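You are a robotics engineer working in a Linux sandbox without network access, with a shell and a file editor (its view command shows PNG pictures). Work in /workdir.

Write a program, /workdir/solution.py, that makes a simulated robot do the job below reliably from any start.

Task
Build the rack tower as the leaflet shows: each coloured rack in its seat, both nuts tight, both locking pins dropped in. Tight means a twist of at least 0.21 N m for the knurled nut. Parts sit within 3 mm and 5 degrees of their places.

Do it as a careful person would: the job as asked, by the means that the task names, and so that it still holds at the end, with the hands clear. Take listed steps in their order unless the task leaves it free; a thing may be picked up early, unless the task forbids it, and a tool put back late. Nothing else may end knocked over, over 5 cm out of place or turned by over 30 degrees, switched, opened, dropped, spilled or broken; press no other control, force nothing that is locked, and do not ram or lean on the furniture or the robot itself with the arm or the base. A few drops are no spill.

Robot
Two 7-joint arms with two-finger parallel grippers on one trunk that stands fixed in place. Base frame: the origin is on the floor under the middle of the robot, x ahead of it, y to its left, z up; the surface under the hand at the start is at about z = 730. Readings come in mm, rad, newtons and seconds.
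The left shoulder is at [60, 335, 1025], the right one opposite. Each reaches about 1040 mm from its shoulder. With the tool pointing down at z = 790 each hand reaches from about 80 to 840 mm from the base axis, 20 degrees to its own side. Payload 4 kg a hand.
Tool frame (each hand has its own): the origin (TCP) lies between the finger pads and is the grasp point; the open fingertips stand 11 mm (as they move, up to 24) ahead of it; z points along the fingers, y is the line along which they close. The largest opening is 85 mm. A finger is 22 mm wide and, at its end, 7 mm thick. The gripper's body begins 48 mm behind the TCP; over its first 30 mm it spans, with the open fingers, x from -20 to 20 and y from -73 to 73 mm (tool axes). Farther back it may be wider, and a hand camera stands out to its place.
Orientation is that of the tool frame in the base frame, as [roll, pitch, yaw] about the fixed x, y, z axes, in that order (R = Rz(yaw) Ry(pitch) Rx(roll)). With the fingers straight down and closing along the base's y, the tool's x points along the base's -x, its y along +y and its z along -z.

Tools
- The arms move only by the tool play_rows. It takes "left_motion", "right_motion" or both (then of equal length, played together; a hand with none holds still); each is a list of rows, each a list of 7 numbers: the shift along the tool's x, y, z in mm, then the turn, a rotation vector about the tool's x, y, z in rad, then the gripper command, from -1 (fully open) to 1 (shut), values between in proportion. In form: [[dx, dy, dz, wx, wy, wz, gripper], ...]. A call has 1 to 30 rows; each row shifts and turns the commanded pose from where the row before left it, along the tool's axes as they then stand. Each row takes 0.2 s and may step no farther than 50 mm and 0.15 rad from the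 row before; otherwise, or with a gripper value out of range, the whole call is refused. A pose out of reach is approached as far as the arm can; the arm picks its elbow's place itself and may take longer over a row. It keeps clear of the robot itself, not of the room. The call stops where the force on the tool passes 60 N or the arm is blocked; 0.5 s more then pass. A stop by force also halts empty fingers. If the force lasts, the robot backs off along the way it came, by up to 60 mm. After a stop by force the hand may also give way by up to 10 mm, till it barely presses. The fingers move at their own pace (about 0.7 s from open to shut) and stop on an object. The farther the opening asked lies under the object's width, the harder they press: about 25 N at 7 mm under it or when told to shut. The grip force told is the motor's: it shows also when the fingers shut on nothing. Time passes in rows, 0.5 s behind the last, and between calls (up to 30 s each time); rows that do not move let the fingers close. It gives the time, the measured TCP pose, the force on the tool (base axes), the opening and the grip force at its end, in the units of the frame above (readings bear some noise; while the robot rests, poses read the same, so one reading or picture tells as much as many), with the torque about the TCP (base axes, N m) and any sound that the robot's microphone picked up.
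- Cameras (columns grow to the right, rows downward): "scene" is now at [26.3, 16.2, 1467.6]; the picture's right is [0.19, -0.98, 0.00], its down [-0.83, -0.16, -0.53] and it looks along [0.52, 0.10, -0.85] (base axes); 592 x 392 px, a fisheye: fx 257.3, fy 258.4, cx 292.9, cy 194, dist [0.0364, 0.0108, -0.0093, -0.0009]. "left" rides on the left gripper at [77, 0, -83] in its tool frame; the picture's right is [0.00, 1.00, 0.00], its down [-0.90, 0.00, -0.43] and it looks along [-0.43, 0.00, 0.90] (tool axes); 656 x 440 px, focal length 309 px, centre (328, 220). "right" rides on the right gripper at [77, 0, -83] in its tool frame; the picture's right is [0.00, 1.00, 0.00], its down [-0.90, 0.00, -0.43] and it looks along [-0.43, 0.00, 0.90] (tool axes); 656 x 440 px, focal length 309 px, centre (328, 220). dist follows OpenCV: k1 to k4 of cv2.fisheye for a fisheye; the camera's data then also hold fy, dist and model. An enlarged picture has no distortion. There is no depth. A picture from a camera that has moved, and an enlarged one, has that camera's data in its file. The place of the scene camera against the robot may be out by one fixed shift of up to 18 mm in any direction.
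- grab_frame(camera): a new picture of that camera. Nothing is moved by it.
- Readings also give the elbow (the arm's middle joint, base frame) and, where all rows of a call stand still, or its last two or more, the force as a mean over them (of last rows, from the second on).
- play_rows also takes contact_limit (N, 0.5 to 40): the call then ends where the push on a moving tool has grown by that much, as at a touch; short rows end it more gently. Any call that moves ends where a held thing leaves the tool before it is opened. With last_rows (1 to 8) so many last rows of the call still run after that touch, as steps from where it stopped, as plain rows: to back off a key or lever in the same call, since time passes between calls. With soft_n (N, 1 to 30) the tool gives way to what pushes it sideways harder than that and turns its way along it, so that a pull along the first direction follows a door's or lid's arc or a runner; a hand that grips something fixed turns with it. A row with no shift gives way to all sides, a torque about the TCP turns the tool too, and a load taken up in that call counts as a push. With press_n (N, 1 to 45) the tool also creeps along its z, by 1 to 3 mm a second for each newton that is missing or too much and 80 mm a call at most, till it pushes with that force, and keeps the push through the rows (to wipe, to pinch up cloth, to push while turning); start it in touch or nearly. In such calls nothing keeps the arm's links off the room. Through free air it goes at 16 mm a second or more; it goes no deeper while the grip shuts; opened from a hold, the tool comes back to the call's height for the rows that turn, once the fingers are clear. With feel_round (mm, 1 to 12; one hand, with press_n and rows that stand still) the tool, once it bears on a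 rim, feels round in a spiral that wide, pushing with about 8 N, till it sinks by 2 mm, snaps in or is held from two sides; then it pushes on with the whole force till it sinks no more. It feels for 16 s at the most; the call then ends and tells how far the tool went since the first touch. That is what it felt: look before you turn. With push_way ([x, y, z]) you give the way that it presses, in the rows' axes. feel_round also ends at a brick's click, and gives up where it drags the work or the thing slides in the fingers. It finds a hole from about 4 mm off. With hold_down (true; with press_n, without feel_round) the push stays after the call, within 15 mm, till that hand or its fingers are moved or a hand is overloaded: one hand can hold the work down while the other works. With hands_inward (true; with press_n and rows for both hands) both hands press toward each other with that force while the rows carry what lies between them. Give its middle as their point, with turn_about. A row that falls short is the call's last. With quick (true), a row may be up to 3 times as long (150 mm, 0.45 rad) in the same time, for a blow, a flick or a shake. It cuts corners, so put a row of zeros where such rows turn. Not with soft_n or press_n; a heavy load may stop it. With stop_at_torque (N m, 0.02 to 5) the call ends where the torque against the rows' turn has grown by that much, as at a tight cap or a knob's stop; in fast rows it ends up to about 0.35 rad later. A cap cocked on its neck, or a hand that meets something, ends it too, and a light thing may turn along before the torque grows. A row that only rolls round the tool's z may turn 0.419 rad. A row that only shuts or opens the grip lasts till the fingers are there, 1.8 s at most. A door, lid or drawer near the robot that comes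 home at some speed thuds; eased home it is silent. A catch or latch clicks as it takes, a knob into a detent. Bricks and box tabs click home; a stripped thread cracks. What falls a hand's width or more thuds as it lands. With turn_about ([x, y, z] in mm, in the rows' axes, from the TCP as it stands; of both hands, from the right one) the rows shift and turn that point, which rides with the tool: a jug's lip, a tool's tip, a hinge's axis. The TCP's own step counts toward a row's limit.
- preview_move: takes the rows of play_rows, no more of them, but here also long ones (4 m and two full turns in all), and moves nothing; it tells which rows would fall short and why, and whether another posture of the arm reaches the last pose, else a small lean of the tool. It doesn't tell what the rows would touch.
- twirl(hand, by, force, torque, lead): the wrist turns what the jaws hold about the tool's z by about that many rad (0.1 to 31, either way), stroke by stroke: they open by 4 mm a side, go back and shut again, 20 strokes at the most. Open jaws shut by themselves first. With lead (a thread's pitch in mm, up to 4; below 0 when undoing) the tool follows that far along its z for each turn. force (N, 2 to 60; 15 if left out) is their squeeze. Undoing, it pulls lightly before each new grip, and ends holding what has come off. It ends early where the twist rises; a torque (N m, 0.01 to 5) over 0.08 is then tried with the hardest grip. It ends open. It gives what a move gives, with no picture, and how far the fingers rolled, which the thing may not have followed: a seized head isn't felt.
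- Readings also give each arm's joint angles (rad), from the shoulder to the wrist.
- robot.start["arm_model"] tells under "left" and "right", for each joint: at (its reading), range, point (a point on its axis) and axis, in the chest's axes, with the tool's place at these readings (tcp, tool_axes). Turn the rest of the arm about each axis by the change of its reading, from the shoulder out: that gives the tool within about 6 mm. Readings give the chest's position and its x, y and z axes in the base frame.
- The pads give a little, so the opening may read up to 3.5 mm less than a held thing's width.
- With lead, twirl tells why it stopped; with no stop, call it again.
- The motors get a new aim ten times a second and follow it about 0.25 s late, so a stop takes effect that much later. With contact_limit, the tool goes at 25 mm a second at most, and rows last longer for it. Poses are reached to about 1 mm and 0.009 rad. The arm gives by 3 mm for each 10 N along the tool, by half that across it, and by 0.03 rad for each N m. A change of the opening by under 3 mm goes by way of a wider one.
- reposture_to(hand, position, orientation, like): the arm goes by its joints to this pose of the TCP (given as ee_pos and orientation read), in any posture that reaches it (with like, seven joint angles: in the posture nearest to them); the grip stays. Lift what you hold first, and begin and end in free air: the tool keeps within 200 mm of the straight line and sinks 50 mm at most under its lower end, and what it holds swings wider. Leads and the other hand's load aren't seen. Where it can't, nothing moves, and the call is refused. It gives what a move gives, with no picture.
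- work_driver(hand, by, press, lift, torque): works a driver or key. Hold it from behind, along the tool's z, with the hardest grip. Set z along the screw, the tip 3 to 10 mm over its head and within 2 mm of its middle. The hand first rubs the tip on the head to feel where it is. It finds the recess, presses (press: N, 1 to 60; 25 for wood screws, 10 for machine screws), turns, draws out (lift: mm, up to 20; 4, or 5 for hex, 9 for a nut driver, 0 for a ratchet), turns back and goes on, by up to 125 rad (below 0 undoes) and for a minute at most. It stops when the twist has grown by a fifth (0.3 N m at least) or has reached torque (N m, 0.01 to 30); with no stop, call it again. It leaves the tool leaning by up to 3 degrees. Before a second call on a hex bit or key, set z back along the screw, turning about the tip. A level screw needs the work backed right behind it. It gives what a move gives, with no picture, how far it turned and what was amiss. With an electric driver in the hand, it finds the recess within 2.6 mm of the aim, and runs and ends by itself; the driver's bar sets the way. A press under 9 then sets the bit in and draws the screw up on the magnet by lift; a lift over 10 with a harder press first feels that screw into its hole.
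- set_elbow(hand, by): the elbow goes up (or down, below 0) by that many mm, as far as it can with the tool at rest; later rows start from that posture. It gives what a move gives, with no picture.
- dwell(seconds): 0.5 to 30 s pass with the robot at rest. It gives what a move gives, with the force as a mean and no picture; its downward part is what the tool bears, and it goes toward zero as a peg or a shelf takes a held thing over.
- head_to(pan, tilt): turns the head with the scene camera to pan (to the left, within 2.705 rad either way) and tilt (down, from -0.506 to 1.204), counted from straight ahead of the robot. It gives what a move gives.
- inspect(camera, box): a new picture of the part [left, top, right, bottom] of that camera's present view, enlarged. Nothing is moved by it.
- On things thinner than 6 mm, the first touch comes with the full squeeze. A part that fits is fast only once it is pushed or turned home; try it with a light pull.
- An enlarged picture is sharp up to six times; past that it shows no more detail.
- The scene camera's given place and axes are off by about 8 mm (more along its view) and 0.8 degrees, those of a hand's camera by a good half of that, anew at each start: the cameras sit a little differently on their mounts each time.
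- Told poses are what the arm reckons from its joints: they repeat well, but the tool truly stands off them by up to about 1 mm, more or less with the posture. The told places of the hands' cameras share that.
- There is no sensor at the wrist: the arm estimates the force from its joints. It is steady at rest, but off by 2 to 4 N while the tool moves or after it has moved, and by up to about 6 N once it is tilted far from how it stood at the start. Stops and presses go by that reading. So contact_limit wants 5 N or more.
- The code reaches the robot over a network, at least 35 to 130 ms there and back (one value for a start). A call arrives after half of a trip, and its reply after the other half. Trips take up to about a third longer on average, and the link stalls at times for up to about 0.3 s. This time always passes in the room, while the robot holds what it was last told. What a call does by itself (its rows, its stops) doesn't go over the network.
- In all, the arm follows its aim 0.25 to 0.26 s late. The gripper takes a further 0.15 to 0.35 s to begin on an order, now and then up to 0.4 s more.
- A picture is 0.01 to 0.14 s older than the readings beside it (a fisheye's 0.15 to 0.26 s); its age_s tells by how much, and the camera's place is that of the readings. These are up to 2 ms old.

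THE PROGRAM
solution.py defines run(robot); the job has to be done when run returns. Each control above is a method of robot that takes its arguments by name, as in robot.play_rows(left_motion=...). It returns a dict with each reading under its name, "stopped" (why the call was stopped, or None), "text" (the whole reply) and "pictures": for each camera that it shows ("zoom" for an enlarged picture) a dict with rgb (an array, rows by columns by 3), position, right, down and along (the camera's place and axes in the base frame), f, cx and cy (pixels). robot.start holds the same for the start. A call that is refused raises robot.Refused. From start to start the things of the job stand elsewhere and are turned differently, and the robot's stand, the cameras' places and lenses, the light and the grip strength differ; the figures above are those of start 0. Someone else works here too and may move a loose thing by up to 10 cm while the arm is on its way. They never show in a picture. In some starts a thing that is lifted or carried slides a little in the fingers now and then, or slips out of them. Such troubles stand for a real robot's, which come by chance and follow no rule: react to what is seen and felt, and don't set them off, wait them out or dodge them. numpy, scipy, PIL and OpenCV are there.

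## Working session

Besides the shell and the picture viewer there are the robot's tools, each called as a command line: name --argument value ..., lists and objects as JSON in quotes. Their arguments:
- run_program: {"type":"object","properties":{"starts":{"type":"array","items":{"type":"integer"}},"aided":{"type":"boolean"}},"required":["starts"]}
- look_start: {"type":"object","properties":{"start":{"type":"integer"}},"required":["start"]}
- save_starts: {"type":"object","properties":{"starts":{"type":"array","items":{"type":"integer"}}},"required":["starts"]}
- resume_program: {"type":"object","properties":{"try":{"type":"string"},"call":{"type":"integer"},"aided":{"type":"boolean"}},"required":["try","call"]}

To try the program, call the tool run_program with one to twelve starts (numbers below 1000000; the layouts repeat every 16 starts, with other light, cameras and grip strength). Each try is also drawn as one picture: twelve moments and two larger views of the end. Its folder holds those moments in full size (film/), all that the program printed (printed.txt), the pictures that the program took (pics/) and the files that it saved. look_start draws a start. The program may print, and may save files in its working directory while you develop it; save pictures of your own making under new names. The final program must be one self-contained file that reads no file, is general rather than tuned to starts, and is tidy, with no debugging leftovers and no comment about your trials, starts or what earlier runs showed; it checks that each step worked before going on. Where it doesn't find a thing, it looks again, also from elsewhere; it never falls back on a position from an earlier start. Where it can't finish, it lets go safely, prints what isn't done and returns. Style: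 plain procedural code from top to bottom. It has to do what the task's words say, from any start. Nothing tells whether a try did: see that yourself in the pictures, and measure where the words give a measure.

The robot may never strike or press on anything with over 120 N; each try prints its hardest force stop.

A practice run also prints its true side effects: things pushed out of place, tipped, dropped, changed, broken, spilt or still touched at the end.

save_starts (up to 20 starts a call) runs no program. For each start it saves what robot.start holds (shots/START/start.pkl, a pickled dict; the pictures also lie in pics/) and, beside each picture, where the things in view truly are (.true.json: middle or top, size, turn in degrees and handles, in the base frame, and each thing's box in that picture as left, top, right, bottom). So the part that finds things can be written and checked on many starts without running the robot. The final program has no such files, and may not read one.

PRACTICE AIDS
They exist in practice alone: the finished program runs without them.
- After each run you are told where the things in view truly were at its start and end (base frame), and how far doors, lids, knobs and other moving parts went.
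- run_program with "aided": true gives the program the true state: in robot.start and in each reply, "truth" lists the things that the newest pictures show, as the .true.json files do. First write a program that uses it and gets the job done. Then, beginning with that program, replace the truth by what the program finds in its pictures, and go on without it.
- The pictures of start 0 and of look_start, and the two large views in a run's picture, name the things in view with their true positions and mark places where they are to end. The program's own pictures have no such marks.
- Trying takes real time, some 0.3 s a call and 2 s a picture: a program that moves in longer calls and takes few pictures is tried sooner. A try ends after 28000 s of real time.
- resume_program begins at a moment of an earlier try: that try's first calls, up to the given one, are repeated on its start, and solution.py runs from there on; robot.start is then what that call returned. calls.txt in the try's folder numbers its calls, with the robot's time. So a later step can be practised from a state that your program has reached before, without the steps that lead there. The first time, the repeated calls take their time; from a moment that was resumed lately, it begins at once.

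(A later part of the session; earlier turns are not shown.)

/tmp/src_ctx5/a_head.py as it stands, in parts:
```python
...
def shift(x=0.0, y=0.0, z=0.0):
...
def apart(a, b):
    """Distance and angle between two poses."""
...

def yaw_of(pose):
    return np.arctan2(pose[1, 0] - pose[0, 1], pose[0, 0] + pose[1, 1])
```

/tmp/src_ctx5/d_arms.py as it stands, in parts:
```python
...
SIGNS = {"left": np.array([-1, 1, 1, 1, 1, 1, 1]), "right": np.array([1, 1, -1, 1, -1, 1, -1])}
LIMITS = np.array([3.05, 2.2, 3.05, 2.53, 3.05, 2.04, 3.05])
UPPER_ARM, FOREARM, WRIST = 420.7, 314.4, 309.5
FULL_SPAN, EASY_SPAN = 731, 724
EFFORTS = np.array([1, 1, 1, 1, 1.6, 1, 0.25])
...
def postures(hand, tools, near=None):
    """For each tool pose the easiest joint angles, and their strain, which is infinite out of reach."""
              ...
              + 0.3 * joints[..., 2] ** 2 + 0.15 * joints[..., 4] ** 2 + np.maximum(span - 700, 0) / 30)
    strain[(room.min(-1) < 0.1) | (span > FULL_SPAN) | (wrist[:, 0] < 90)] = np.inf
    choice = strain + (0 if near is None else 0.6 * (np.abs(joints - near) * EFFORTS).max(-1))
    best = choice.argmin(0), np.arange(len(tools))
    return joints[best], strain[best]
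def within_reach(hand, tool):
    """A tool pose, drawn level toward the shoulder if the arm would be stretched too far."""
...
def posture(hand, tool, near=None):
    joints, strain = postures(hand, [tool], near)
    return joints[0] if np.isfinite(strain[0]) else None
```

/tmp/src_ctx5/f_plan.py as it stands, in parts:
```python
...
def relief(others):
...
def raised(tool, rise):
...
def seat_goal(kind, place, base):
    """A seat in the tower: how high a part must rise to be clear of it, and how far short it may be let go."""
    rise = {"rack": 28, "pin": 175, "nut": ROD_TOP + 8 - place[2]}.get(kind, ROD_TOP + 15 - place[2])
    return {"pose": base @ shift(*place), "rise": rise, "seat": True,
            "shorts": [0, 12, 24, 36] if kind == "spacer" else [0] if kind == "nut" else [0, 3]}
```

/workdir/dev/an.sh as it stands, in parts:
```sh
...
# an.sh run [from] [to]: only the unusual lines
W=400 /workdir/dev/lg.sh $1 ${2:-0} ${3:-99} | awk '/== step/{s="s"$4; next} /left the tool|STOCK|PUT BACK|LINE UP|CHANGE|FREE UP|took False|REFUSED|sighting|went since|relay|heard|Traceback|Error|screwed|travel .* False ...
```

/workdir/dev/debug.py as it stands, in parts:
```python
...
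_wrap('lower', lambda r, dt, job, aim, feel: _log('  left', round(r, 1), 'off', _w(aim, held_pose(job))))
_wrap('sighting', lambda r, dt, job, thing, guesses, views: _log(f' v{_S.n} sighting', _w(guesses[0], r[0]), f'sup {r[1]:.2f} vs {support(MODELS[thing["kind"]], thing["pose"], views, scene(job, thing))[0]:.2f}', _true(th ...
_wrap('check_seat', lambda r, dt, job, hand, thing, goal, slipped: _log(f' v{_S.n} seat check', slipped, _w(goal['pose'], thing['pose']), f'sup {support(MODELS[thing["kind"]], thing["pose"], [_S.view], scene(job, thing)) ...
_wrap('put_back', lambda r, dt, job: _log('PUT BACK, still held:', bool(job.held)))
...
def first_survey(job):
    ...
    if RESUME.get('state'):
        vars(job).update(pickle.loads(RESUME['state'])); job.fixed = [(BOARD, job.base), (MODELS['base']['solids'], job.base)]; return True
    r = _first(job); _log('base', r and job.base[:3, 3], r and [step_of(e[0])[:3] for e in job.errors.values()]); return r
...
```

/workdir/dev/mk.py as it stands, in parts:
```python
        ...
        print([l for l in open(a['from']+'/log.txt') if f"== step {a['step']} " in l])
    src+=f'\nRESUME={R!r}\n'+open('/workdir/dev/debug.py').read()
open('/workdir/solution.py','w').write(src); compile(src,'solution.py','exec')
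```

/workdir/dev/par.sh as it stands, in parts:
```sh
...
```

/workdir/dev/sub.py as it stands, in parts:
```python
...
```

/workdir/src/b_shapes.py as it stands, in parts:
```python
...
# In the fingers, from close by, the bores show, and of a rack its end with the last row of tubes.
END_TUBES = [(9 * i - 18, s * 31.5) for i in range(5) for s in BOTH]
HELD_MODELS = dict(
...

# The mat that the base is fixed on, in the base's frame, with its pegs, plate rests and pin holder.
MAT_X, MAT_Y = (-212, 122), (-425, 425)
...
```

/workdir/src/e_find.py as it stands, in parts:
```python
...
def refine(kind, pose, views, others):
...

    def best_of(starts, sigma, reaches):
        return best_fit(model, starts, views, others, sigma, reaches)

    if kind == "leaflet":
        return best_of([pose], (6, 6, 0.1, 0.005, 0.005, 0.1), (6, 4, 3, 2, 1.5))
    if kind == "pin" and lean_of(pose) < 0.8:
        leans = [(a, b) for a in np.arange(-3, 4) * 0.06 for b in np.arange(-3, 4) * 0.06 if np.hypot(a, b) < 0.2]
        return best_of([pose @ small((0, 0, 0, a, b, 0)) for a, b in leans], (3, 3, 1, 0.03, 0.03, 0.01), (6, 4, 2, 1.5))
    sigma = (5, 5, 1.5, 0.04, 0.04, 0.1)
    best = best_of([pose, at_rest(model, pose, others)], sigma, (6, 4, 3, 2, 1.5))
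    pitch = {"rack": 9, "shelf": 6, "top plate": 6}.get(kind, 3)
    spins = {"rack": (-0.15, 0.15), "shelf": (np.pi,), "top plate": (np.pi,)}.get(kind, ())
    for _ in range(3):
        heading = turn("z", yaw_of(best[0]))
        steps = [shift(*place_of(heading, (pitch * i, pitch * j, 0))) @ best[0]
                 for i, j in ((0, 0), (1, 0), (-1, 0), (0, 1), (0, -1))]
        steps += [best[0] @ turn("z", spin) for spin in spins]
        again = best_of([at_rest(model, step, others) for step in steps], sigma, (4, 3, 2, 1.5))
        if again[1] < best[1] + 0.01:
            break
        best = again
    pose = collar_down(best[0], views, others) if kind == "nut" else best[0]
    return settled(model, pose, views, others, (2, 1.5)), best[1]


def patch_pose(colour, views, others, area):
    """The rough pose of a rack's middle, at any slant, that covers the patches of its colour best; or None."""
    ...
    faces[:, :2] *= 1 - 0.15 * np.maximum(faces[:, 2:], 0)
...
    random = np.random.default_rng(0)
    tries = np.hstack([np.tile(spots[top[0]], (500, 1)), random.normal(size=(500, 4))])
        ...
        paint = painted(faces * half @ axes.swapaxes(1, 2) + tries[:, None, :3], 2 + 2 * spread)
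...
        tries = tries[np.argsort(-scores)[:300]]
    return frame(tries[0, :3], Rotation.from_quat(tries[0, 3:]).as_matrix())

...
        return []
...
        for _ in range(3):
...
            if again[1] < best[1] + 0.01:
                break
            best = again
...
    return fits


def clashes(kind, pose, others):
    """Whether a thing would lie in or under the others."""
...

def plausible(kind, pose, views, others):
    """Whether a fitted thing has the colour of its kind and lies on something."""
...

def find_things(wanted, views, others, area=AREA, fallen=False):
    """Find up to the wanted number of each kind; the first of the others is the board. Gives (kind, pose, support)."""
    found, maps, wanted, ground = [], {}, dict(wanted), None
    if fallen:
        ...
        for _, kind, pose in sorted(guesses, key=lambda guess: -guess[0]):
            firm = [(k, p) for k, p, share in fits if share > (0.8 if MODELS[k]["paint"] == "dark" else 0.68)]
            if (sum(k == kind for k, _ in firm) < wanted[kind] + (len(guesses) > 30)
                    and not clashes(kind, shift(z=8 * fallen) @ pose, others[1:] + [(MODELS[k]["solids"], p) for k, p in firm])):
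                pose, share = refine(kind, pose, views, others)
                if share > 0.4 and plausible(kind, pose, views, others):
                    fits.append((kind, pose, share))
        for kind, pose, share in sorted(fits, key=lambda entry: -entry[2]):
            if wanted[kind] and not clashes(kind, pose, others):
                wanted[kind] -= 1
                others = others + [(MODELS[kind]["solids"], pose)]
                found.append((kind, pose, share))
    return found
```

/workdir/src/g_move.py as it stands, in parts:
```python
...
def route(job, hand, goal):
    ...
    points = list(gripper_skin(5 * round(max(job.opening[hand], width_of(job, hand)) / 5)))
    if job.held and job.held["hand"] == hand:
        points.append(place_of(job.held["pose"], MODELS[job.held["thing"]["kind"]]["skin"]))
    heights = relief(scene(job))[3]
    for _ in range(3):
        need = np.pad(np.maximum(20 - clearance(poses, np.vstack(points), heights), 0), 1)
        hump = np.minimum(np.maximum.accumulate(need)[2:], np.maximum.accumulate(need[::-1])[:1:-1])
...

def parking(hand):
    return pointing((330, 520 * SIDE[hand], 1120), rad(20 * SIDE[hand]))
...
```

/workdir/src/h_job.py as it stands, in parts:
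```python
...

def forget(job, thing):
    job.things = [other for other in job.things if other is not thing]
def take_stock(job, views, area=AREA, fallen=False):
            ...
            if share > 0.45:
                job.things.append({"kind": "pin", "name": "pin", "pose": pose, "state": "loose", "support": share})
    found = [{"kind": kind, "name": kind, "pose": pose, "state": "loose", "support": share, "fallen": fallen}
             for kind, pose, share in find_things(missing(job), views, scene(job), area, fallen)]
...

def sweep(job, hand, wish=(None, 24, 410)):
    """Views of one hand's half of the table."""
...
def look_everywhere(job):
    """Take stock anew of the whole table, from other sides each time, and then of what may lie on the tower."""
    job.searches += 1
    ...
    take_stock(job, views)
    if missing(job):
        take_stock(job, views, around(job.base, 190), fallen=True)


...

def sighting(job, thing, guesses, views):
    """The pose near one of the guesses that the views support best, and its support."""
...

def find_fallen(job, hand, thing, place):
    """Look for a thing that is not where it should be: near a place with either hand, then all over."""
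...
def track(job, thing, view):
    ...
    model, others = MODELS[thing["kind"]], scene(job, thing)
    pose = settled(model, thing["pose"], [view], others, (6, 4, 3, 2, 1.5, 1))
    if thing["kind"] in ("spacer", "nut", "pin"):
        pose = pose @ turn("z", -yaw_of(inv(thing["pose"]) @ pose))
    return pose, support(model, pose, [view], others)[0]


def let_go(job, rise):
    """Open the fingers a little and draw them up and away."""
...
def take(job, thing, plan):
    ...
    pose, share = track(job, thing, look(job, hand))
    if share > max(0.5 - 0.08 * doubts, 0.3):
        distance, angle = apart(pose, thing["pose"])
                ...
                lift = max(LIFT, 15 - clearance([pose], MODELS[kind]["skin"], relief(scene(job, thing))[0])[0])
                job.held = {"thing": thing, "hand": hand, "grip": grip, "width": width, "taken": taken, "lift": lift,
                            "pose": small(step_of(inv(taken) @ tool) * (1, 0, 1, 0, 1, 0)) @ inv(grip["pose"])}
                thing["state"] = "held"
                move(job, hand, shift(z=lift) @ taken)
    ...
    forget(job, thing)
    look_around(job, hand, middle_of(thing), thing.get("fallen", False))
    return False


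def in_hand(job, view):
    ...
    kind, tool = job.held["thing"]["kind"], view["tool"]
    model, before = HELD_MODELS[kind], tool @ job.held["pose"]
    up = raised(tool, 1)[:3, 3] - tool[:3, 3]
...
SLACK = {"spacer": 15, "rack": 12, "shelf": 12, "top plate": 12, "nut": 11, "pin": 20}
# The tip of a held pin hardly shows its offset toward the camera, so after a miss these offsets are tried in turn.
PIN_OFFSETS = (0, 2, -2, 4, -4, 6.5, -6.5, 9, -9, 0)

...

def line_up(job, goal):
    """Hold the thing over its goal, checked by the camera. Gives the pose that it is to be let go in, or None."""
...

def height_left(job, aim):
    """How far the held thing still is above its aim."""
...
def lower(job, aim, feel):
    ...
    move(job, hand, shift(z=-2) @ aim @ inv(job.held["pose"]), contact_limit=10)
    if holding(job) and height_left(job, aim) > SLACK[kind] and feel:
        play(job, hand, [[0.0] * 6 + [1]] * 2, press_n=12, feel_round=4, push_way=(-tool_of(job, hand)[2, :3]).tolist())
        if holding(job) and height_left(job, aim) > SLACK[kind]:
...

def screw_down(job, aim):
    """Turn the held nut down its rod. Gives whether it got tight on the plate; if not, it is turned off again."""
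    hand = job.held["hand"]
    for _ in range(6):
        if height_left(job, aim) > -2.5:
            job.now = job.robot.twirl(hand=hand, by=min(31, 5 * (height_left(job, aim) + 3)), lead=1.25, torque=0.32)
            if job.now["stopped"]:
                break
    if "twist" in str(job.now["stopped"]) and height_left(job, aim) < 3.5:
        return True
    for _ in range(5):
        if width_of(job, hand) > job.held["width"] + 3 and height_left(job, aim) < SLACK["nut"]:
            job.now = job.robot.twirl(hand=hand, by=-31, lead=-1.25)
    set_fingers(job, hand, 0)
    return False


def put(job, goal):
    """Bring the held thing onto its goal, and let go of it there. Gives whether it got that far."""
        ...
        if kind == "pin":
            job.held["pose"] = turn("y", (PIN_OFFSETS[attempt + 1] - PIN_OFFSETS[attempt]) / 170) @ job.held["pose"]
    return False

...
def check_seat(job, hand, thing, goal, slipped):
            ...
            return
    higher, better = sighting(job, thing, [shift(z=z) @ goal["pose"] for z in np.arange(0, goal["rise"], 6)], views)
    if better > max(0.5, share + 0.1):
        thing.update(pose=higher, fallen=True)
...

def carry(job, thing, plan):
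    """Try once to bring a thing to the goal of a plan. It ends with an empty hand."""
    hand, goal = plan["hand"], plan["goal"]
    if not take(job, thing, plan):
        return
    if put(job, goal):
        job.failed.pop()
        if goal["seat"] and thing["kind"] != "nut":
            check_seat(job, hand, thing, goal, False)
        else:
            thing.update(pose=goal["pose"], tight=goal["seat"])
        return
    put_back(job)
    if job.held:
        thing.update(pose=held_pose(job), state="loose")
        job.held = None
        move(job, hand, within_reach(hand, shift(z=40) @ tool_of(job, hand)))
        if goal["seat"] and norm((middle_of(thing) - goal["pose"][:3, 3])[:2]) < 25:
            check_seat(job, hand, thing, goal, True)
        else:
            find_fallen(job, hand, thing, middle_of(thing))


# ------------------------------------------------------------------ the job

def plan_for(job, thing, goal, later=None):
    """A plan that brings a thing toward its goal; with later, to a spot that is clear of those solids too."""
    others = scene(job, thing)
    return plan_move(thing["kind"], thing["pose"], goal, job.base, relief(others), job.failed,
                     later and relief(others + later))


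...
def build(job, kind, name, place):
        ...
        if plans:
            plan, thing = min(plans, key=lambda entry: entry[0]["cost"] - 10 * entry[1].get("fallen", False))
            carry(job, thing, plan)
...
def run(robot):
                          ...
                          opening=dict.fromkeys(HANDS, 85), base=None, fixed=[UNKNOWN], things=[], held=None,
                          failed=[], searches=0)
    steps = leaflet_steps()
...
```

View /workdir/view/a.png

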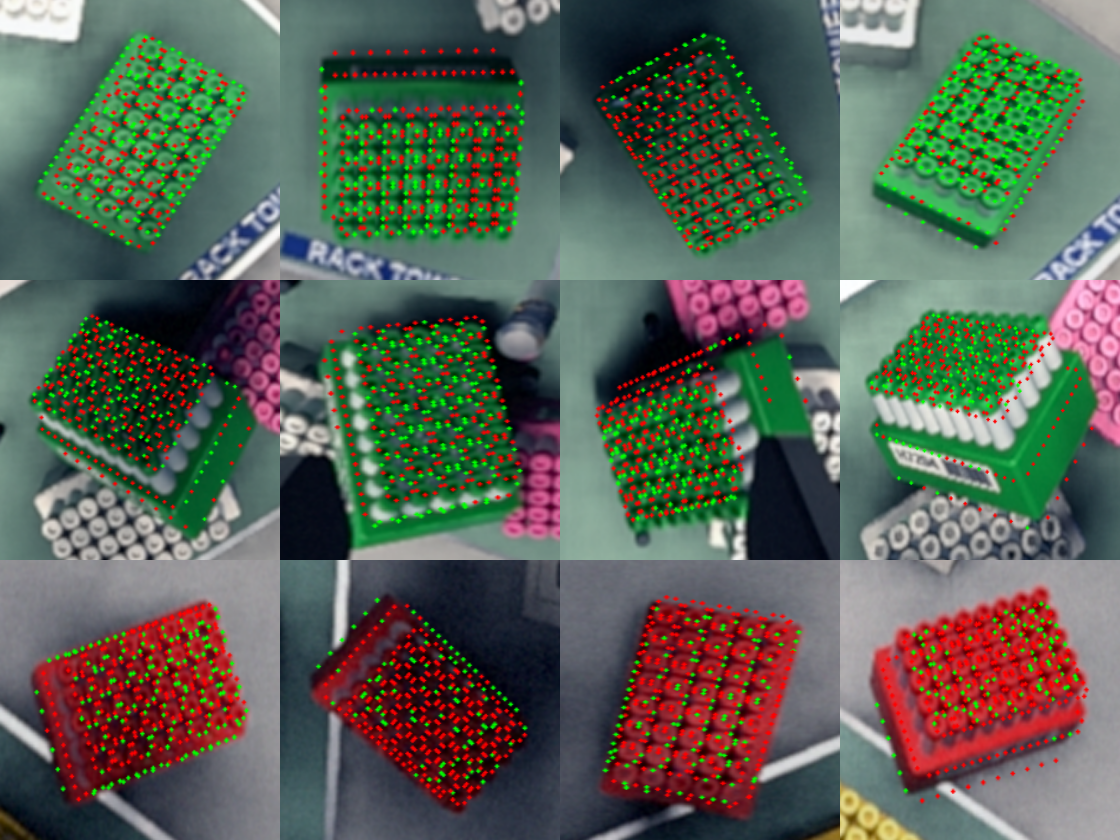

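```bash
cd /workdir; cat > /tmp/ed3.py <<'E'
import sys; sys.path.insert(0,'/workdir/dev')
from sub import sub
sub('src/e_find.py',
('''    sights = np.array([view["camera"][:3, 3] - spots[top[0]] for view in views])
''','''    eyes = np.array([view["camera"][:3, 3] for view in views])
'''),
(('''        scores = (paint.reshape''','''        tries = tries[np.argsort'''),'''        sights = eyes - tries[:, None, :3]
        areas = np.abs(sights @ axes) / half / norm(sights, axis=2, keepdims=True) ** 3
        scores = np.einsum("vtfp,tvf->t", paint.reshape(len(views), -1, 3, len(face)), areas)
'''),
('def clashes','''def slanted_rack(colour, views, others, area):
    """The fits, as (pose, support), of a rack of that colour which may lie any way up."""
    model, middle = MODELS["rack"], patch_pose(colour, views, others, area)
    if middle is None:
        return []
    views, fits = showing(views, middle[:3, 3], 6), []
    sigma, nudges = (4, 4, 4, 0.1, 0.1, 0.1), np.diag([4.5, 4.5, 4, 0.12, 0.12, 0.1])
    for roll in np.arange(4) * np.pi / 2:
        best = best_fit(model, [middle @ turn("y", roll) @ frame(-model["middle"])], views, others, sigma, (6, 4, 3, 2, 1.5))
        for _ in range(3):
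            starts = [best[0] @ small(k * nudge) for nudge in nudges for k in (-2, -1, 1, 2)[1:3]]
            again = best_fit(model, starts, views, others, sigma, (4, 3, 2, 1.5))
            if again[1] < best[1] + 0.01:
                break
            best = again
        fits.append(best)
    return fits


def clashes'''))
E
python3 /tmp/ed3.py; cat > dev/t_sl.py <<'E'
from rv import *
CASES={'a':('013_start14',range(75,79),'green',(481,-164,755)),'b':('013_start14',range(93,97),'green',(502,80,788)),'c':('013_start2',range(41,45),'red',(678,-19,760))}
ims=[]; M=MODELS['rack']
for c in sys.argv[1:]:
    run,ns,colour,p=CASES[c]; V=[lv(run,n) for n in ns]; job=V[-1][1]; views=[v for v,_ in V]
    job.things=[t for t in job.things if t['name']!=colour+' rack']
    T=[t for v in views for t in v['truth'] if colour in t['name']]; print(T[0]['centre'],T[0]['tilt'])
    P=patch_pose(colour,views,scene(job),around(frame(p),190)); print(' patch',P[:3,3].round(),P[:3,1].round(2),P[:3,2].round(2))
    t0=time.time(); F=slanted_rack(colour,views,scene(job),around(frame(p),190)); print(' time',round(time.time()-t0))
    for P,s in F: print(' ',place_of(P,M['middle']).round(),round(np.degrees(lean_of(P))),round(s,2),support(M,P,views,scene(job))[1])
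    P=max(F,key=lambda f:f[1])[0]
    ims+=[cv2.resize(drawm(v,[(M,P)],scale=2),(280,280)) for v in views]
sheet(ims,'view/a.png',4)
E
python3 dev/t_sl.py a b c
```

```text
[481.0, -164.0, 760.0] 0
 patch [ 480. -165.  760.] [ 0.24 -0.97 -0.02] [ 0.02 -0.01  1.  ]
 time 5
  [ 481. -165.  760.] 1 0.71 1541
  [ 475. -159.  751.] 90 0.65 651
  [ 480. -166.  759.] 176 0.5 198
  [ 484. -164.  742.] 91 0.56 615
[502.0, 80.0, 788.0] 55
 patch [500.  80. 785.] [-0.55 -0.59  0.59] [ 0.77 -0.09  0.63]
 time 7
  [501.  83. 780.] 56 0.45 1460
  [500.  83. 779.] 65 0.65 1099
  [497.  78. 786.] 128 0.52 270
  [502.  82. 783.] 122 0.62 630
[678.0, -19.0, 756.0] 6
 patch [677. -18. 760.] [ 0.77 -0.62  0.14] [-0.06  0.14  0.99]
 time 6
  [678. -18. 757.] 6 0.66 1521
  [678. -24. 750.] 82 0.66 1182
  [678. -18. 736.] 177 0.76 198
  [676. -16. 755.] 96 0.62 627
```

```bash
cd /workdir; cat > /tmp/ed4.py <<'E'
import sys; sys.path.insert(0,'/workdir/dev')
from sub import sub
sub('src/a_head.py',('def yaw_of','''def slanted(pose):
    """Whether a thing neither stands nor lies flat."""
    return abs(np.sin(2 * lean_of(pose))) > 0.5


def yaw_of'''))
sub('src/e_find.py',
(('def patch_pose','def clashes'),'''def colour_patches(view, colour):
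    """Where a view suits the coloured faces of a rack, and where the white tubes between them; each from -1 to 1."""
    paint = np.clip(likeness(view["tone"], colour) / 0.1, -1, 1)
    whole = cv2.morphologyEx(paint, cv2.MORPH_CLOSE, np.ones((15, 15)))
    return np.dstack([0.7 * whole + 0.3 * paint, 1.1 * whole - 0.4 * paint]) * open_part(view)[..., None]


def rack_by_colour(colour, views, others):
    """The rough pose, at any slant, in which a rack covers the patches of its colour best; or None."""
    patches = [colour_patches(view, colour) for view in views]

    def painted(points, blur):
        return np.array([sample(cv2.GaussianBlur(patch, (0, 0), blur), project(view, points))
                         for view, patch in zip(views, patches)])

    (x0, y0), (x1, y1) = AREA
    spots = np.mgrid[x0:x1:10, y0:y1:10, TABLE_Z + 20:TABLE_Z + 230:10].reshape(3, -1, 21).transpose(1, 2, 0)
    scores, spots = (painted(spots, 12) - 0.7 * painted(spots, 45))[..., 0].sum(0).ravel(), spots.reshape(-1, 3)
    top = np.argsort(-scores)[:1500]
    top = top[distances(spots[top], solids_at(others)) > 10]
    views = showing(views, spots[top[0]], 5) if len(top) else []
    if len(views) < 2:
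        return None
    patches, eyes = [colour_patches(view, colour) for view in views], np.array([view["camera"][:3, 3] for view in views])
    face = np.array(list(product(BOTH, *[np.linspace(-0.85, 0.85, 7)] * 2)))
    faces, half = np.vstack([np.roll(face, axis, 1) for axis in range(3)]), np.array([26.3, 40.8, 22])
    tubes = (faces[:, 2] > 0.1) & (faces[:, 2] < 0.7)
    faces[faces[:, 2] > 0.1, :2] *= 0.85
    random = np.random.default_rng(0)
    tries = np.hstack([np.tile(spots[top[0]], (300, 1)), random.normal(size=(300, 4))])
    for spread in 0.75 ** np.arange(10):
        tries[:, 3:] /= norm(tries[:, 3:], axis=1, keepdims=True)
        tries = np.repeat(tries, 10, 0) + spread * random.normal(0, [9] * 3 + [0.15] * 4, (3000, 7))
        axes = Rotation.from_quat(tries[:, 3:]).as_matrix()
        paint = painted(faces * half @ axes.swapaxes(1, 2) + tries[:, None, :3], 2 + 2 * spread)
        paint = np.where(tubes, paint[..., 1], paint[..., 0]).reshape(len(views), -1, 3, 2, 49).mean(4)
        sights = eyes - tries[:, None, :3]
        areas = np.maximum((sights @ axes / half / norm(sights, axis=2, keepdims=True) ** 3)[..., None] * BOTH, 0)
        scores = np.einsum("vtas,tvas->t", paint, areas)
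        tries = tries[np.argsort(-scores)[:300]]
    if scores.max() < 0.45 * areas[scores.argmax()].sum():
        return None
    return frame(tries[0, :3], Rotation.from_quat(tries[0, 3:]).as_matrix()) @ frame(-MODELS["rack"]["middle"])


def fallen_rack(colour, views, others):
    """A rack that may lie any way up, as (kind, pose, support), or None."""
    model, pose = MODELS["rack"], rack_by_colour(colour, views, others)
    if pose is None:
        return None
    fitted, share = refine("rack", pose, views, others)
    middle = frame(model["middle"])
    distance, angle = apart(fitted @ middle, pose @ middle)
    if distance > 7 or angle > 0.2:
        fitted, share = pose, support(model, pose, showing(views, pose[:3, 3], 6), others)[0]
    return ("rack", fitted, share) if share > 0.25 else None


'''),
(('def plausible','def find_things'),'''def plausible(kind, pose, views, others, colours):
    """Whether a fitted thing lies on something and has the colour of its kind, a rack one of the given colours."""
    model = MODELS[kind]
    views = showing(views, place_of(pose, model["middle"]), 6)
    points = place_of(pose, model["skin"])
    if kind != "leaflet" and (points[:, 2] - heights_over(points[:, :2], solids_at(others), TABLE_Z)).min() > 6:
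        return False
    if kind == "pin":
        return likeness(tone_at(place_of(pose, circle(0, 0, 169, 3, 12)[:, :3]), views, others), "red") > -0.05
    tone = tone_of(model, pose, views, others)
    if kind == "rack":
        return max(likeness(tone, colour) for colour in colours) > -0.08
    if kind in ("shelf", "top plate"):
        return (likeness(tone, "blue") > 0) == (kind == "top plate")
    return kind == "leaflet" or tone.max() < 11


'''),
(('def find_things','    found, maps'),'''def find_things(wanted, colours, views, others, area=AREA, fallen=False):
    """Find up to the wanted number of each kind; the first of the others is the board. Gives (kind, pose, support)."""
'''),
(('            firm = [','            if wanted[kind] and not'),'''            firm = [(k, p) for k, p, share in fits
                    if share > (0.8 if MODELS[k]["paint"] == "dark" else 0.68) and not doubtful(k, p)]
            taken = others[1:] + [(MODELS[k]["solids"], p) for k, p in firm]
            if (sum(k == kind for k, _ in firm) < wanted[kind] + (len(guesses) > 30)
                    and not clashes(kind, shift(z=8 * fallen) @ pose, taken)
                    and (kind != "rack" or plausible(kind, shift(z=-8) @ pose, views, others, colours))):
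                pose, share = refine(kind, pose, views, others)
                if share > 0.4 and plausible(kind, pose, views, others, colours):
                    fits.append((kind, pose, share))
        for kind, pose, share in sorted(fits, key=lambda entry: 0.25 * doubtful(*entry[:2]) - entry[2]):
'''),
('def find_things','''def doubtful(kind, pose):
    """A rack that isn't upright shows few edges, or any that are near its caps."""
    return kind == "rack" and lean_of(pose) > 0.8


def find_things'''))
E
python3 /tmp/ed4.py; cat > dev/t_sl.py <<'E'
from rv import *
CASES={'a':('013_start14',range(75,79),'green',(481,-164,755)),'b':('013_start14',range(93,97),'green',(502,80,788)),'c':('013_start2',range(41,45),'red',(678,-19,760))}
ims=[]; M=MODELS['rack']
for c in sys.argv[1:]:
    if c in CASES: run,ns,colour,p=CASES[c]
    else: run,n,colour=c.split(':'); ns=range(int(n)-3,int(n)+1)
    V=[lv(run,n) for n in ns]; job=V[-1][1]; views=[v for v,_ in V]
    job.things=[t for t in job.things if t['name']!=colour+' rack']
    T=[t for v in views for t in v['truth'] if colour in t['name']]; print(c,T and (T[0]['centre'],T[0]['tilt']))
    t0=time.time(); F=fallen_rack(colour,views,scene(job))
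    if F: _,P,s=F; print(' ',place_of(P,M['middle']).round(),round(np.degrees(lean_of(P))),round(s,2),' time',round(time.time()-t0)); ims+=[cv2.resize(drawm(v,[(M,P)],scale=2),(280,280)) for v in views[:2]]
    else: print('  none')
    if c in CASES:
        t0=time.time(); F=find_things({'rack':1},[colour],views,scene(job),around(frame(p),190),True); print('  lies',[(place_of(P,M['middle']).round(),round(np.degrees(lean_of(P))),round(s,2)) for _,P,s in F],round(time.time()-t0))
        print('  others',[(k,fallen_rack(k,views,scene(job)) is not None) for k in COLOURS if k not in(colour,'white')])
sheet(ims,'view/a.png',4)
E
python3 dev/t_sl.py a b c
```

```text
a ([481.0, -164.0, 760.0], 0)
  [ 481. -165.  760.] 0 0.71  time 4
  lies [(array([ 481., -165.,  760.]), 0, np.float64(0.71))] 22
  others [('red', False), ('yellow', False), ('blue', False), ('pink', True)]
b ([502.0, 80.0, 788.0], 55)
  [501.  80. 786.] 58 0.48  time 3
  lies [] 16
  others [('red', False), ('yellow', True), ('blue', False), ('pink', True)]
c ([678.0, -19.0, 756.0], 6)
  [678. -18. 757.] 5 0.66  time 3
  lies [(array([678., -18., 757.]), 6, np.float64(0.66))] 14
  others [('yellow', True), ('green', False), ('blue', True), ('pink', False)]
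```

```bash
cd /workdir; cat > /tmp/ed5.py <<'E'
import sys; sys.path.insert(0,'/workdir/dev')
from sub import sub
sub('src/e_find.py',
('''    if scores.max() < 0.45 * areas[scores.argmax()].sum():
''','''    if scores.max() < 0.45 * areas[scores.argmax()].sum() or distances(tries[:1, :3], solids_at(others))[0] < 12:
'''),
(('    def best_of(starts','    if kind == "leaflet"'),''),
(('    if kind == "leaflet":\n        return best_of','    pose = collar_down'),'''    if kind == "leaflet":
        return best_fit(model, [pose], views, others, (6, 6, 0.1, 0.005, 0.005, 0.1), (6, 4, 3, 2, 1.5))
    if kind == "pin" and lean_of(pose) < 0.8:
        leans = [(a, b) for a in np.arange(-3, 4) * 0.06 for b in np.arange(-3, 4) * 0.06 if np.hypot(a, b) < 0.2]
        starts = [pose @ small((0, 0, 0, a, b, 0)) for a, b in leans]
        return best_fit(model, starts, views, others, (3, 3, 1, 0.03, 0.03, 0.01), (6, 4, 2, 1.5))
    sigma = (5, 5, 1.5, 0.04, 0.04, 0.1)
    best = best_fit(model, [pose, at_rest(model, pose, others)], views, others, sigma, (6, 4, 3, 2, 1.5))
    pitch = {"rack": 9, "shelf": 6, "top plate": 6}.get(kind, 3)
    spins = {"rack": (-0.15, 0.15), "shelf": (np.pi,), "top plate": (np.pi,)}.get(kind, ())
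    for _ in range(3):
        heading = turn("z", yaw_of(best[0]))
        steps = [shift(*place_of(heading, (pitch * i, pitch * j, 0))) @ best[0]
                 for i, j in ((0, 0), (1, 0), (-1, 0), (0, 1), (0, -1))]
        steps += [best[0] @ turn("z", spin) for spin in spins]
        again = best_fit(model, [at_rest(model, step, others) for step in steps], views, others, sigma, (4, 3, 2, 1.5))
        if again[1] < best[1] + 0.01:
            break
        best = again
'''))
sub('src/b_shapes.py',('END_TUBES = [','END_TUBES = ['),('# The mat that the base','ROUND = ("spacer", "nut", "pin")\n\n# The mat that the base'))
sub('src/d_arms.py',
('LIMITS = np.array([3.05, 2.2, 3.05, 2.53, 3.05, 2.04, 3.05])','# The forearm could roll farther, but the wrist would then flip over.\nLIMITS = np.array([3.05, 2.2, 3.05, 2.53, 2.2, 2.04, 3.05])'),
('''    strain[(room.min(-1) < 0.1) | (span > FULL_SPAN) | (wrist[:, 0] < 90)] = np.inf
    choice = strain + (0 if near is None else 0.6 * (np.abs(joints - near) * EFFORTS).max(-1))
''','''    beyond = (room.min(-1) < 0.1) | (span > FULL_SPAN) | (wrist[:, 0] < 90)
    choice = strain + 100 * beyond + (0 if near is None else 0.6 * (np.abs(joints - near) * EFFORTS).max(-1))
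    strain[beyond] = np.inf
'''),
('''    joints, strain = postures(hand, [tool], near)
    return joints[0] if np.isfinite(strain[0]) else None
''','''    return postures(hand, [tool], near)[0][0]
'''))
sub('src/f_plan.py',('{"rack": 28, "pin": 175','{"rack": 38, "pin": 175'),
('''    return {"pose": base @ shift(*place), "rise": rise, "seat": True,''','''    return {"pose": base @ shift(*place), "rise": rise, "seat": True,'''))
sub('src/g_move.py',
('''    if job.held and job.held["hand"] == hand:
        points.append(place_of(job.held["pose"], MODELS[job.held["thing"]["kind"]]["skin"]))
    heights = relief(scene(job))[3]
''','''    heights, gap = relief(scene(job))[3], 20
    if job.held and job.held["hand"] == hand:
        points.append(place_of(job.held["pose"], MODELS[job.held["thing"]["kind"]]["skin"]))
        gap += 12 * (job.held["thing"]["kind"] == "rack")
'''),
('np.maximum(20 - clearance','np.maximum(gap - clearance'),
(('''    for _ in range(6):
        rows = rows_through''','def parking'),'''    changes = 0
    for _ in range(6):
        rows = rows_through(job, hand, route(job, hand, goal))
        stuck = rows and any("fall short" in key for key in job.robot.preview_move(**{hand + "_motion": rows[:30]}))
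        if not stuck and play(job, hand, rows[:30]):
            return False
        distance, angle = apart(tool_of(job, hand), goal)
        if distance < 8 and angle < 0.05:
            return True
        if stuck or len(rows) <= 30 and (distance > 40 or angle > 0.2):
            if changes == 2:
                return False
            changes += 1
            change_posture(job, hand, goal)
    return False


'''))
sub('src/h_job.py',
(('    found = [{"kind": kind, "name": kind','def sweep'),'''    for colour in missing_colours(job) if fallen else ():
        for entry in filter(None, [colour != "white" and fallen_rack(colour, views, scene(job))]):
            job.things.append(dict(new_thing(*entry, fallen), name=colour + " rack"))
    colours = missing_colours(job)
    found = [new_thing(*entry, fallen) for entry in find_things(missing(job), colours, views, scene(job), area, fallen)]
    racks = [thing for thing in found if thing["kind"] == "rack"]
    if racks:
        tones = [tone_of(MODELS["rack"], rack["pose"], showing(views, middle_of(rack), 6), scene(job)) for rack in racks]
        gaps = np.array([[norm(tone / tone.max() - COLOURS[colour]) for colour in colours] for tone in tones])
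        for row, column in zip(*linear_sum_assignment(gaps)):
            racks[row]["name"] = colours[column] + " rack"
    job.things += found


'''),
('''                job.things.append({"kind": "pin", "name": "pin", "pose": pose, "state": "loose", "support": share})''','''                job.things.append(new_thing("pin", pose, share, False))'''),
('def forget(job','''def missing_colours(job):
    return [colour for colour in COLOURS if all(thing["name"] != colour + " rack" for thing in job.things)]


def new_thing(kind, pose, share, fallen):
    return {"kind": kind, "name": kind, "pose": pose, "support": share, "fallen": fallen, "state": "loose"}


def forget(job'''),
('''    if missing(job):
        take_stock(job, views, around(job.base, 190), fallen=True)
''','''    for area in (around(job.base, 190), AREA):
        if missing(job):
            take_stock(job, views, area, fallen=True)
'''),
('and then of what may lie on the tower."""','then also of what may lie on other things."""'),
(('def sighting','def find_fallen'),'''def follow_board(job, hand, goal):
    """Measure the base anew. If it has been pushed, the board, the tower and the goal go with it."""
    views = look_at(job, hand, place_of(job.base, (0, 0, 50)), [(0, 30, 330), (70, 10, 330), (-70, 10, 330)])
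    pose = fit(MODELS["base"], job.base, views, scene(job)[2:], (3, 3, 0.05, 1e-4, 1e-4, 0.02), (6, 4, 3, 2, 1.5, 1))
    if max(apart(pose @ shift(y=y), job.base @ shift(y=y))[0] for y in (-ROD_Y, ROD_Y)) > 1.3:
        built = [thing for thing in job.things if thing["state"] == "built"]
        for each in [goal] + built + [thing["goal"] for thing in built]:
            each["pose"] = pose @ inv(job.base) @ each["pose"]
        job.base[:] = pose
    job.jolted = False


'''),
(('''    pose = settled(model, thing["pose"]''','''        pose = pose @ turn("z", -yaw_of'''),'''    pose = settled(model, thing["pose"], [view], others, (6, 4, 3, 2, 1.5, 1)[2 * int(slanted(thing["pose"])):])
    if thing["kind"] in ROUND:
'''),
('''    return pose, support(model, pose, [view], others)[0]


def let_go''','''    share = support(model, pose, [view], others)[0]
    return (collar_down(pose, [view], others) if thing["kind"] == "nut" else pose), share


def let_go'''),
('if share > max(0.5 - 0.08 * doubts, 0.3):','if share > max((0.41 if kind in ROUND or slanted(pose) else 0.5) - 0.08 * doubts, 0.3):'),
(('''                job.held = {"thing"''','''                thing["state"] = "held"'''),'''                gripped = small(step_of(inv(taken) @ tool) * (1, 0, 1, 0, 1, 0)) @ inv(grip["pose"])
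                job.held = {"thing": thing, "hand": hand, "grip": grip, "width": width, "taken": taken, "lift": lift,
                            "gripped": gripped, "pose": gripped}
'''),
('''    look_around(job, hand, middle_of(thing), thing.get("fallen", False))
    return False
''','''    if doubts % 3 == 2:
        look_everywhere(job)
    if kind in missing(job):
        look_around(job, hand, middle_of(thing), thing["fallen"])
    return False
'''),
('before = HELD_MODELS[kind], tool @ job.held["pose"]','before = HELD_MODELS[kind], tool @ job.held["gripped"]'),
('PIN_OFFSETS = (0, 2, -2, 4, -4, 6.5, -6.5, 9, -9, 0)','PIN_OFFSETS = (0, 3, -3, 6, -6, 0, 0)'),
(('def line_up','def height_left'),'''def note_sag(job):
    """A rack that has slid through the fingers hangs by its caps, which are narrower than its block."""
    held, tool = job.held, tool_of(job, job.held["hand"])
    if held["thing"]["kind"] == "rack" and held["width"] > 49 > width_of(job, held["hand"]):
        held["pose"] = held["gripped"] = inv(raised(tool, 20)) @ tool @ held["gripped"]
        held["width"] = width_of(job, held["hand"])


def line_up(job, goal):
    """Hold the thing over its goal, checked by the camera. Gives the pose that it is to be let go in, or None."""
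    held = job.held
    hand, kind = held["hand"], held["thing"]["kind"]
    middle, error = MODELS[kind]["middle"], UPRIGHT
    cost, planned = best_put(hand, kind, goal, held["grip"], relief(scene(job)), tool_of(job, hand))
    for looks in range(5):
        if not holding(job) or not np.isfinite(cost):
            return None
        note_sag(job)
        aim, width = error @ planned, width_of(job, hand)
        rise = goal["rise"] + (place_of(goal["pose"], middle) - place_of(aim, middle))[2]
        above = shift(z=rise) @ aim @ inv(held["pose"])
        distance, angle = apart(tool_of(job, hand), above)
        if move(job, hand, above) if distance < 12 and angle < 0.15 else not travel(job, hand, above):
            return None
        if looks > 2 or looks and distance < 3 and angle < 0.04 and width_of(job, hand) > width - 3:
            return aim
        note_sag(job)
        view = look(job, hand)
        held["pose"] = in_hand(job, view)[0]
        if goal["seat"]:
            error = seat_error(job, goal, view)
    return None


'''),
('''    if holding(job) and height_left(job, aim) > SLACK[kind] and feel:
''','''    job.jolted |= height_left(job, aim) > SLACK[kind]
    if holding(job) and height_left(job, aim) > SLACK[kind] and feel:
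'''),
(('def screw_down','def put('),'''def screw_down(job, aim):
    """Turn the held nut down its rod. Gives whether it got tight on the plate; if not, it is turned off again."""
    hand, rolled = job.held["hand"], 0
    for _ in range(10):
        job.now = job.robot.twirl(hand=hand, by=min(31, 60 - rolled), lead=PITCH, torque=TIGHT)
        rolled += job.now["fingers rolled"]
        if job.now["stopped"] or rolled > 58:
            break
    if "twist" in str(job.now["stopped"]) and (rolled > 26 or height_left(job, aim) < 2):
        return True
    for _ in range(6):
        if width_of(job, hand) > job.held["width"] + 3 and height_left(job, aim) < SLACK["nut"]:
            job.now = job.robot.twirl(hand=hand, by=-31, lead=-PITCH)
    set_fingers(job, hand, 0)
    return False


'''),
('# The tip of a held pin','PITCH, TIGHT = 1.25, 0.32\n# The tip of a held pin'),
('''            job.held["pose"] = turn("y", (PIN_OFFSETS[attempt + 1] - PIN_OFFSETS[attempt]) / 170) @ job.held["pose"]
''','''            nudge = turn("y", (PIN_OFFSETS[attempt + 1] - PIN_OFFSETS[attempt]) / 170)
            job.held["pose"] = job.held["gripped"] = nudge @ job.held["gripped"]
'''),
('''    higher, better = sighting(job, thing, [shift(z=z) @ goal["pose"] for z in np.arange(0, goal["rise"], 6)], views)
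''','''    starts = [shift(z=z) @ goal["pose"] for z in np.arange(0, goal["rise"], 6)]
    higher, better = best_fit(model, starts, views, others, (2, 2, 3, 0.03, 0.03, 0.03), (4, 3, 2, 1.5, 1))
'''),
(('def carry','# ------------------------------------------------------------------ the job'),'''def carry(job, thing, plan):
    """Try once to bring a thing to the goal of a plan. It ends with an empty hand."""
    hand, goal = plan["hand"], plan["goal"]
    if not take(job, thing, plan):
        return
    arrived = put(job, goal)
    if not arrived:
        put_back(job)
    slipped = job.held is not None
    if slipped:
        thing.update(pose=held_pose(job), state="loose")
        job.held = None
        move(job, hand, within_reach(hand, shift(z=40) @ tool_of(job, hand)))
    elif not arrived:
        thing["pose"] = at_rest(MODELS[thing["kind"]], thing["pose"], scene(job, thing))
    else:
        job.failed.pop()
    at_seat = goal["seat"] and (arrived or slipped and norm((middle_of(thing) - goal["pose"][:3, 3])[:2]) < 25)
    if job.jolted and goal["seat"]:
        follow_board(job, hand, goal)
    if arrived and (thing["kind"] == "nut" or not goal["seat"]):
        thing.update(pose=goal["pose"], tight=goal["seat"], fallen=False)
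    elif at_seat:
        check_seat(job, hand, thing, goal, slipped)
    elif slipped:
        find_fallen(job, hand, thing, middle_of(thing))


'''),
('''    others = scene(job, thing)
    return plan_move(''','''    others = scene(job, thing)
    if thing["kind"] == "rack" and slanted(thing["pose"]):
        later = later or job.fixed
    return plan_move('''),
('''    """A plan that brings a thing toward its goal; with later, to a spot that is clear of those solids too."""''',
 '''    """A plan that brings a thing toward its goal; with later, to a spot that is clear of those solids too.

    The pose of a slanted rack is known too roughly for a seat, so it is first set down.
    """'''),
('10 * entry[1].get("fallen", False))','10 * entry[1]["fallen"])'),
('failed=[], searches=0)','failed=[], searches=0, jolted=False)'))
sub('dev/debug.py',(("_wrap('sighting'","_wrap('check_seat'"),"""_fb = follow_board
def follow_board(job, hand, goal):
    b = job.base.copy(); _fb(job, hand, goal); _log('BOARD', _w(b, job.base))
"""),
("job.fixed = [(BOARD, job.base), (MODELS['base']['solids'], job.base)]; return True","job.fixed = [(BOARD, job.base), (MODELS['base']['solids'], job.base)]; [t.setdefault('fallen', False) for t in job.things]; return True"))
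E
python3 /tmp/ed5.py && python3 dev/mk.py && python3 dev/t_sl.py a b c; grep -n "colour_of\|colour_name\|sighting" src/*.py; cat dev/t_plan.py
```

```text
a ([481.0, -164.0, 760.0], 0)
  [ 481. -165.  760.] 0 0.71  time 3
  lies [(array([ 481., -165.,  760.]), 0, np.float64(0.71))] 17
  others [('red', False), ('yellow', False), ('blue', False), ('pink', False)]
b ([502.0, 80.0, 788.0], 55)
  [501.  80. 786.] 58 0.48  time 3
  lies [] 14
  others [('red', False), ('yellow', False), ('blue', False), ('pink', False)]
c ([678.0, -19.0, 756.0], 6)
  [678. -18. 757.] 5 0.66  time 3
  lies [(array([678., -18., 757.]), 6, np.float64(0.66))] 14
  others [('yellow', False), ('green', False), ('blue', False), ('pink', False)]
from data import *
use(globals(),'abcdef')
CLOTH=np.array([box((40,200),(-730,-470),(-8,50))])
for s in map(int,sys.argv[1:]):
    d=pickle.load(open(f'/workdir/dev/cal/{s}.pkl','rb')); base=d['base']; f,_=pickle.load(open(f'dev/cal/f{s}.pkl','rb')); B,truth=truth_of(s)
    things=[dict(kind=k,name=k,pose=p,built=False) for k,p,_ in f if k!='spacer']+[dict(kind='pin',name='pin',pose=base@shift(x,-406,4),built=False) for x in (24,84)]
    for t in truth:
        if 'spacer' in t['name']: things.append(dict(kind='spacer',name='spacer',pose=true_pose(t,[(BOARD,base)])[1],built=False))
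    for t in truth:
        if 'rack' in t['name'] and min(norm(place_of(o['pose'],(0,0,22))-t['centre']) for o in things if o['kind']=='rack')>20: things.append(dict(kind='rack',name='rack',pose=true_pose(t,[(BOARD,base)])[1],built=False))
    for t in things:
        if t['kind']=='rack': t['name']=min([x for x in truth if 'rack' in x['name']],key=lambda x:norm(x['centre']-t['pose'][:3,3]))['name'].replace('half ','')
    out=f'{s}:'; t0=time.time()
    for kind,name,place in leaflet_steps():
        goal=seat_goal(kind,place,base)
        for rep in range(4):
            plans=[]
            for t in things:
                if t['name']==name and not t['built']:
                    maps=relief([(BOARD,base),(MODELS['base']['solids'],base)]+[(MODELS[o['kind']]['solids'],o['pose']) for o in things if o is not t])
                    p=plan_move(kind,t['pose'],goal,base,maps,[])
                    if p: plans.append((p['cost'],id(t),t,p,maps))
                    if p and p['cost']<2.2: break
            if not plans:
                t=[t for t in things if t['name']==name and not t['built']][0]; pickle.dump((s,things,things.index(t) if 0 else [o is t for o in things].index(True),base,goal),open(f'/tmp/fail_{s}_{name}.pkl','wb')); out+=f" FAIL[{name} {t['pose'][:3,3].round()} {np.degrees(lean_of(t['pose'])):.0f}]"; t['pose']=goal['pose']; t['built']=True; break
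            c,_,t,p,maps=min(plans); put=best_put(p['hand'],kind,p['goal'],p['grip'],maps)[1]
            out+=f" {name[:2]}{p['hand'][0].upper()}{c:.1f}"+(f"/{np.degrees(lean_of(p['grip']['pose']@turn('x',np.pi))):.0f}" if kind=='spacer' else '')
            t['pose']=p['goal']['pose']
            if p['goal'] is goal:
                t['built']=True; sh=min(put[2,3],place_of(put,(0,0,42))[2])-goal['pose'][2,3]; out+=f'+{sh:.0f}' if sh>1 else ''; break
            out+='>'
    print(out,f'{time.time()-t0:.0f}s',flush=True)
```

```bash
cd /workdir; time dev/par.sh dev/t_plan.py 0 1 2 3 4 5 6 7 8 9 10 11 12 13 14 15 | sed -E 's/ [a-z]{2}[LR][0-2]\.[0-9](\/[0-9]+)?(\+[0-9]+)?( |$)/ /g; s/ [a-z]{2}[LR][0-2]\.[0-9](\/[0-9]+)?(\+[0-9]+)?( |$)/ /g'; cat dev/t_find.py
```

```text
0: reL0.1 yeR0.2 spL0.3/25 nuL0.0 4s
1: reL0.1 yeR0.1 spR2.4/25 nuL0.0 nuL3.2> 5s
2: reR0.5 yeL0.8 spR0.0/0 nuL0.0 4s
3: reR0.1 yeR0.2 spR0.2/0 nuR1.0> piR0.0 4s
4: reL0.1 yeR0.1 spR2.5/55 nuL0.0 5s
5: blR3.7> reR3.5 yeR0.1 spR0.0/0 nuL0.7 nuR4.2> 4s
6: reR0.1 yeR0.6 spL3.0/68 spR3.6/68 nuL0.1 5s
7: reL0.1 yeR0.2 spL2.4/68 toL2.2> piR0.2 5s
8: reR0.1 yeR0.1 spR0.0/0 nuL0.0 4s
9: reL1.3 yeL0.0 spL0.3/15 whR3.8> toL1.4> piR2.0 5s
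10: reR0.1 yeR0.1 spR4.5/90> toL1.5 piR0.0 10s
11: reL0.1 yeR0.2 spR3.0/68 toL4.6> piR0.2 6s
12: reL0.0 yeR0.1 spL0.2/25 nuR0.2 4s
13: reR0.0 yeR0.1 spL0.3/15 nuL0.0 4s
14: reL0.1 yeR0.7 spR4.5/55> toL0.0 piR0.2 5s
15: reL0.1 yeR0.2 spL3.0/68 nuL0.0 4s
from data import *
use(globals(),'abcdef')
NAME={'shelf':'tower shelf','top plate':'tower top plate','rack':'half rack','spacer':'tower spacer','pin':'locking pin'}
for s in map(int,sys.argv[1:]):
    views,base,m=calibrated(s); B,truth=truth_of(s); out=f'{s}'
    others=[(BOARD,base),(MODELS['base']['solids'],base)]; t0=time.time()
    f=find_things({'leaflet':1,'shelf':2,'top plate':1,'rack':6,'spacer':6,'nut':2},views,others); last=None; tones=[]
    for kind,p,sup in sorted(f,key=lambda e:e[0]):
        if kind!=last: out+=f' |{kind[:3]}'; last=kind
        T=[t for t in truth if NAME.get(kind,'?') in t['name']]; mid=place_of(p,MODELS[kind]['middle'])
        out+=f' {sup*100:.0f}'
        if kind=='nut' and lean_of(p)>.1: out+=f'[{np.degrees(lean_of(p)):.0f} {p[:2,2].round(1)}]'
        tone=colour_of(MODELS[kind],p,showing(views,mid,6),others)
        if T:
            t=min(T,key=lambda t:norm(mid-t['centre'])); d=norm(mid-t['centre']); out+='' if d<2.5 else f'(+{d:.0f})'
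            if kind=='rack' and colour_name(tone) not in t['name']: out+='COL'
            tones.append((t['name'],tone))
        else: tones.append((kind,tone))
    for x in (24,84):
        p,sup=refine('pin',base@shift(x,-406,4),views,others); out+=f' pin {sup*100:.0f}/{np.degrees(lean_of(p)):.0f}'
    print(out,f'n={len(f)} {time.time()-t0:.0f}s'); pickle.dump((f,tones),open(f'dev/cal/f{s}.pkl','wb'))
real	0m43.089s
user	1m18.525s
sys	0m0.701s
```

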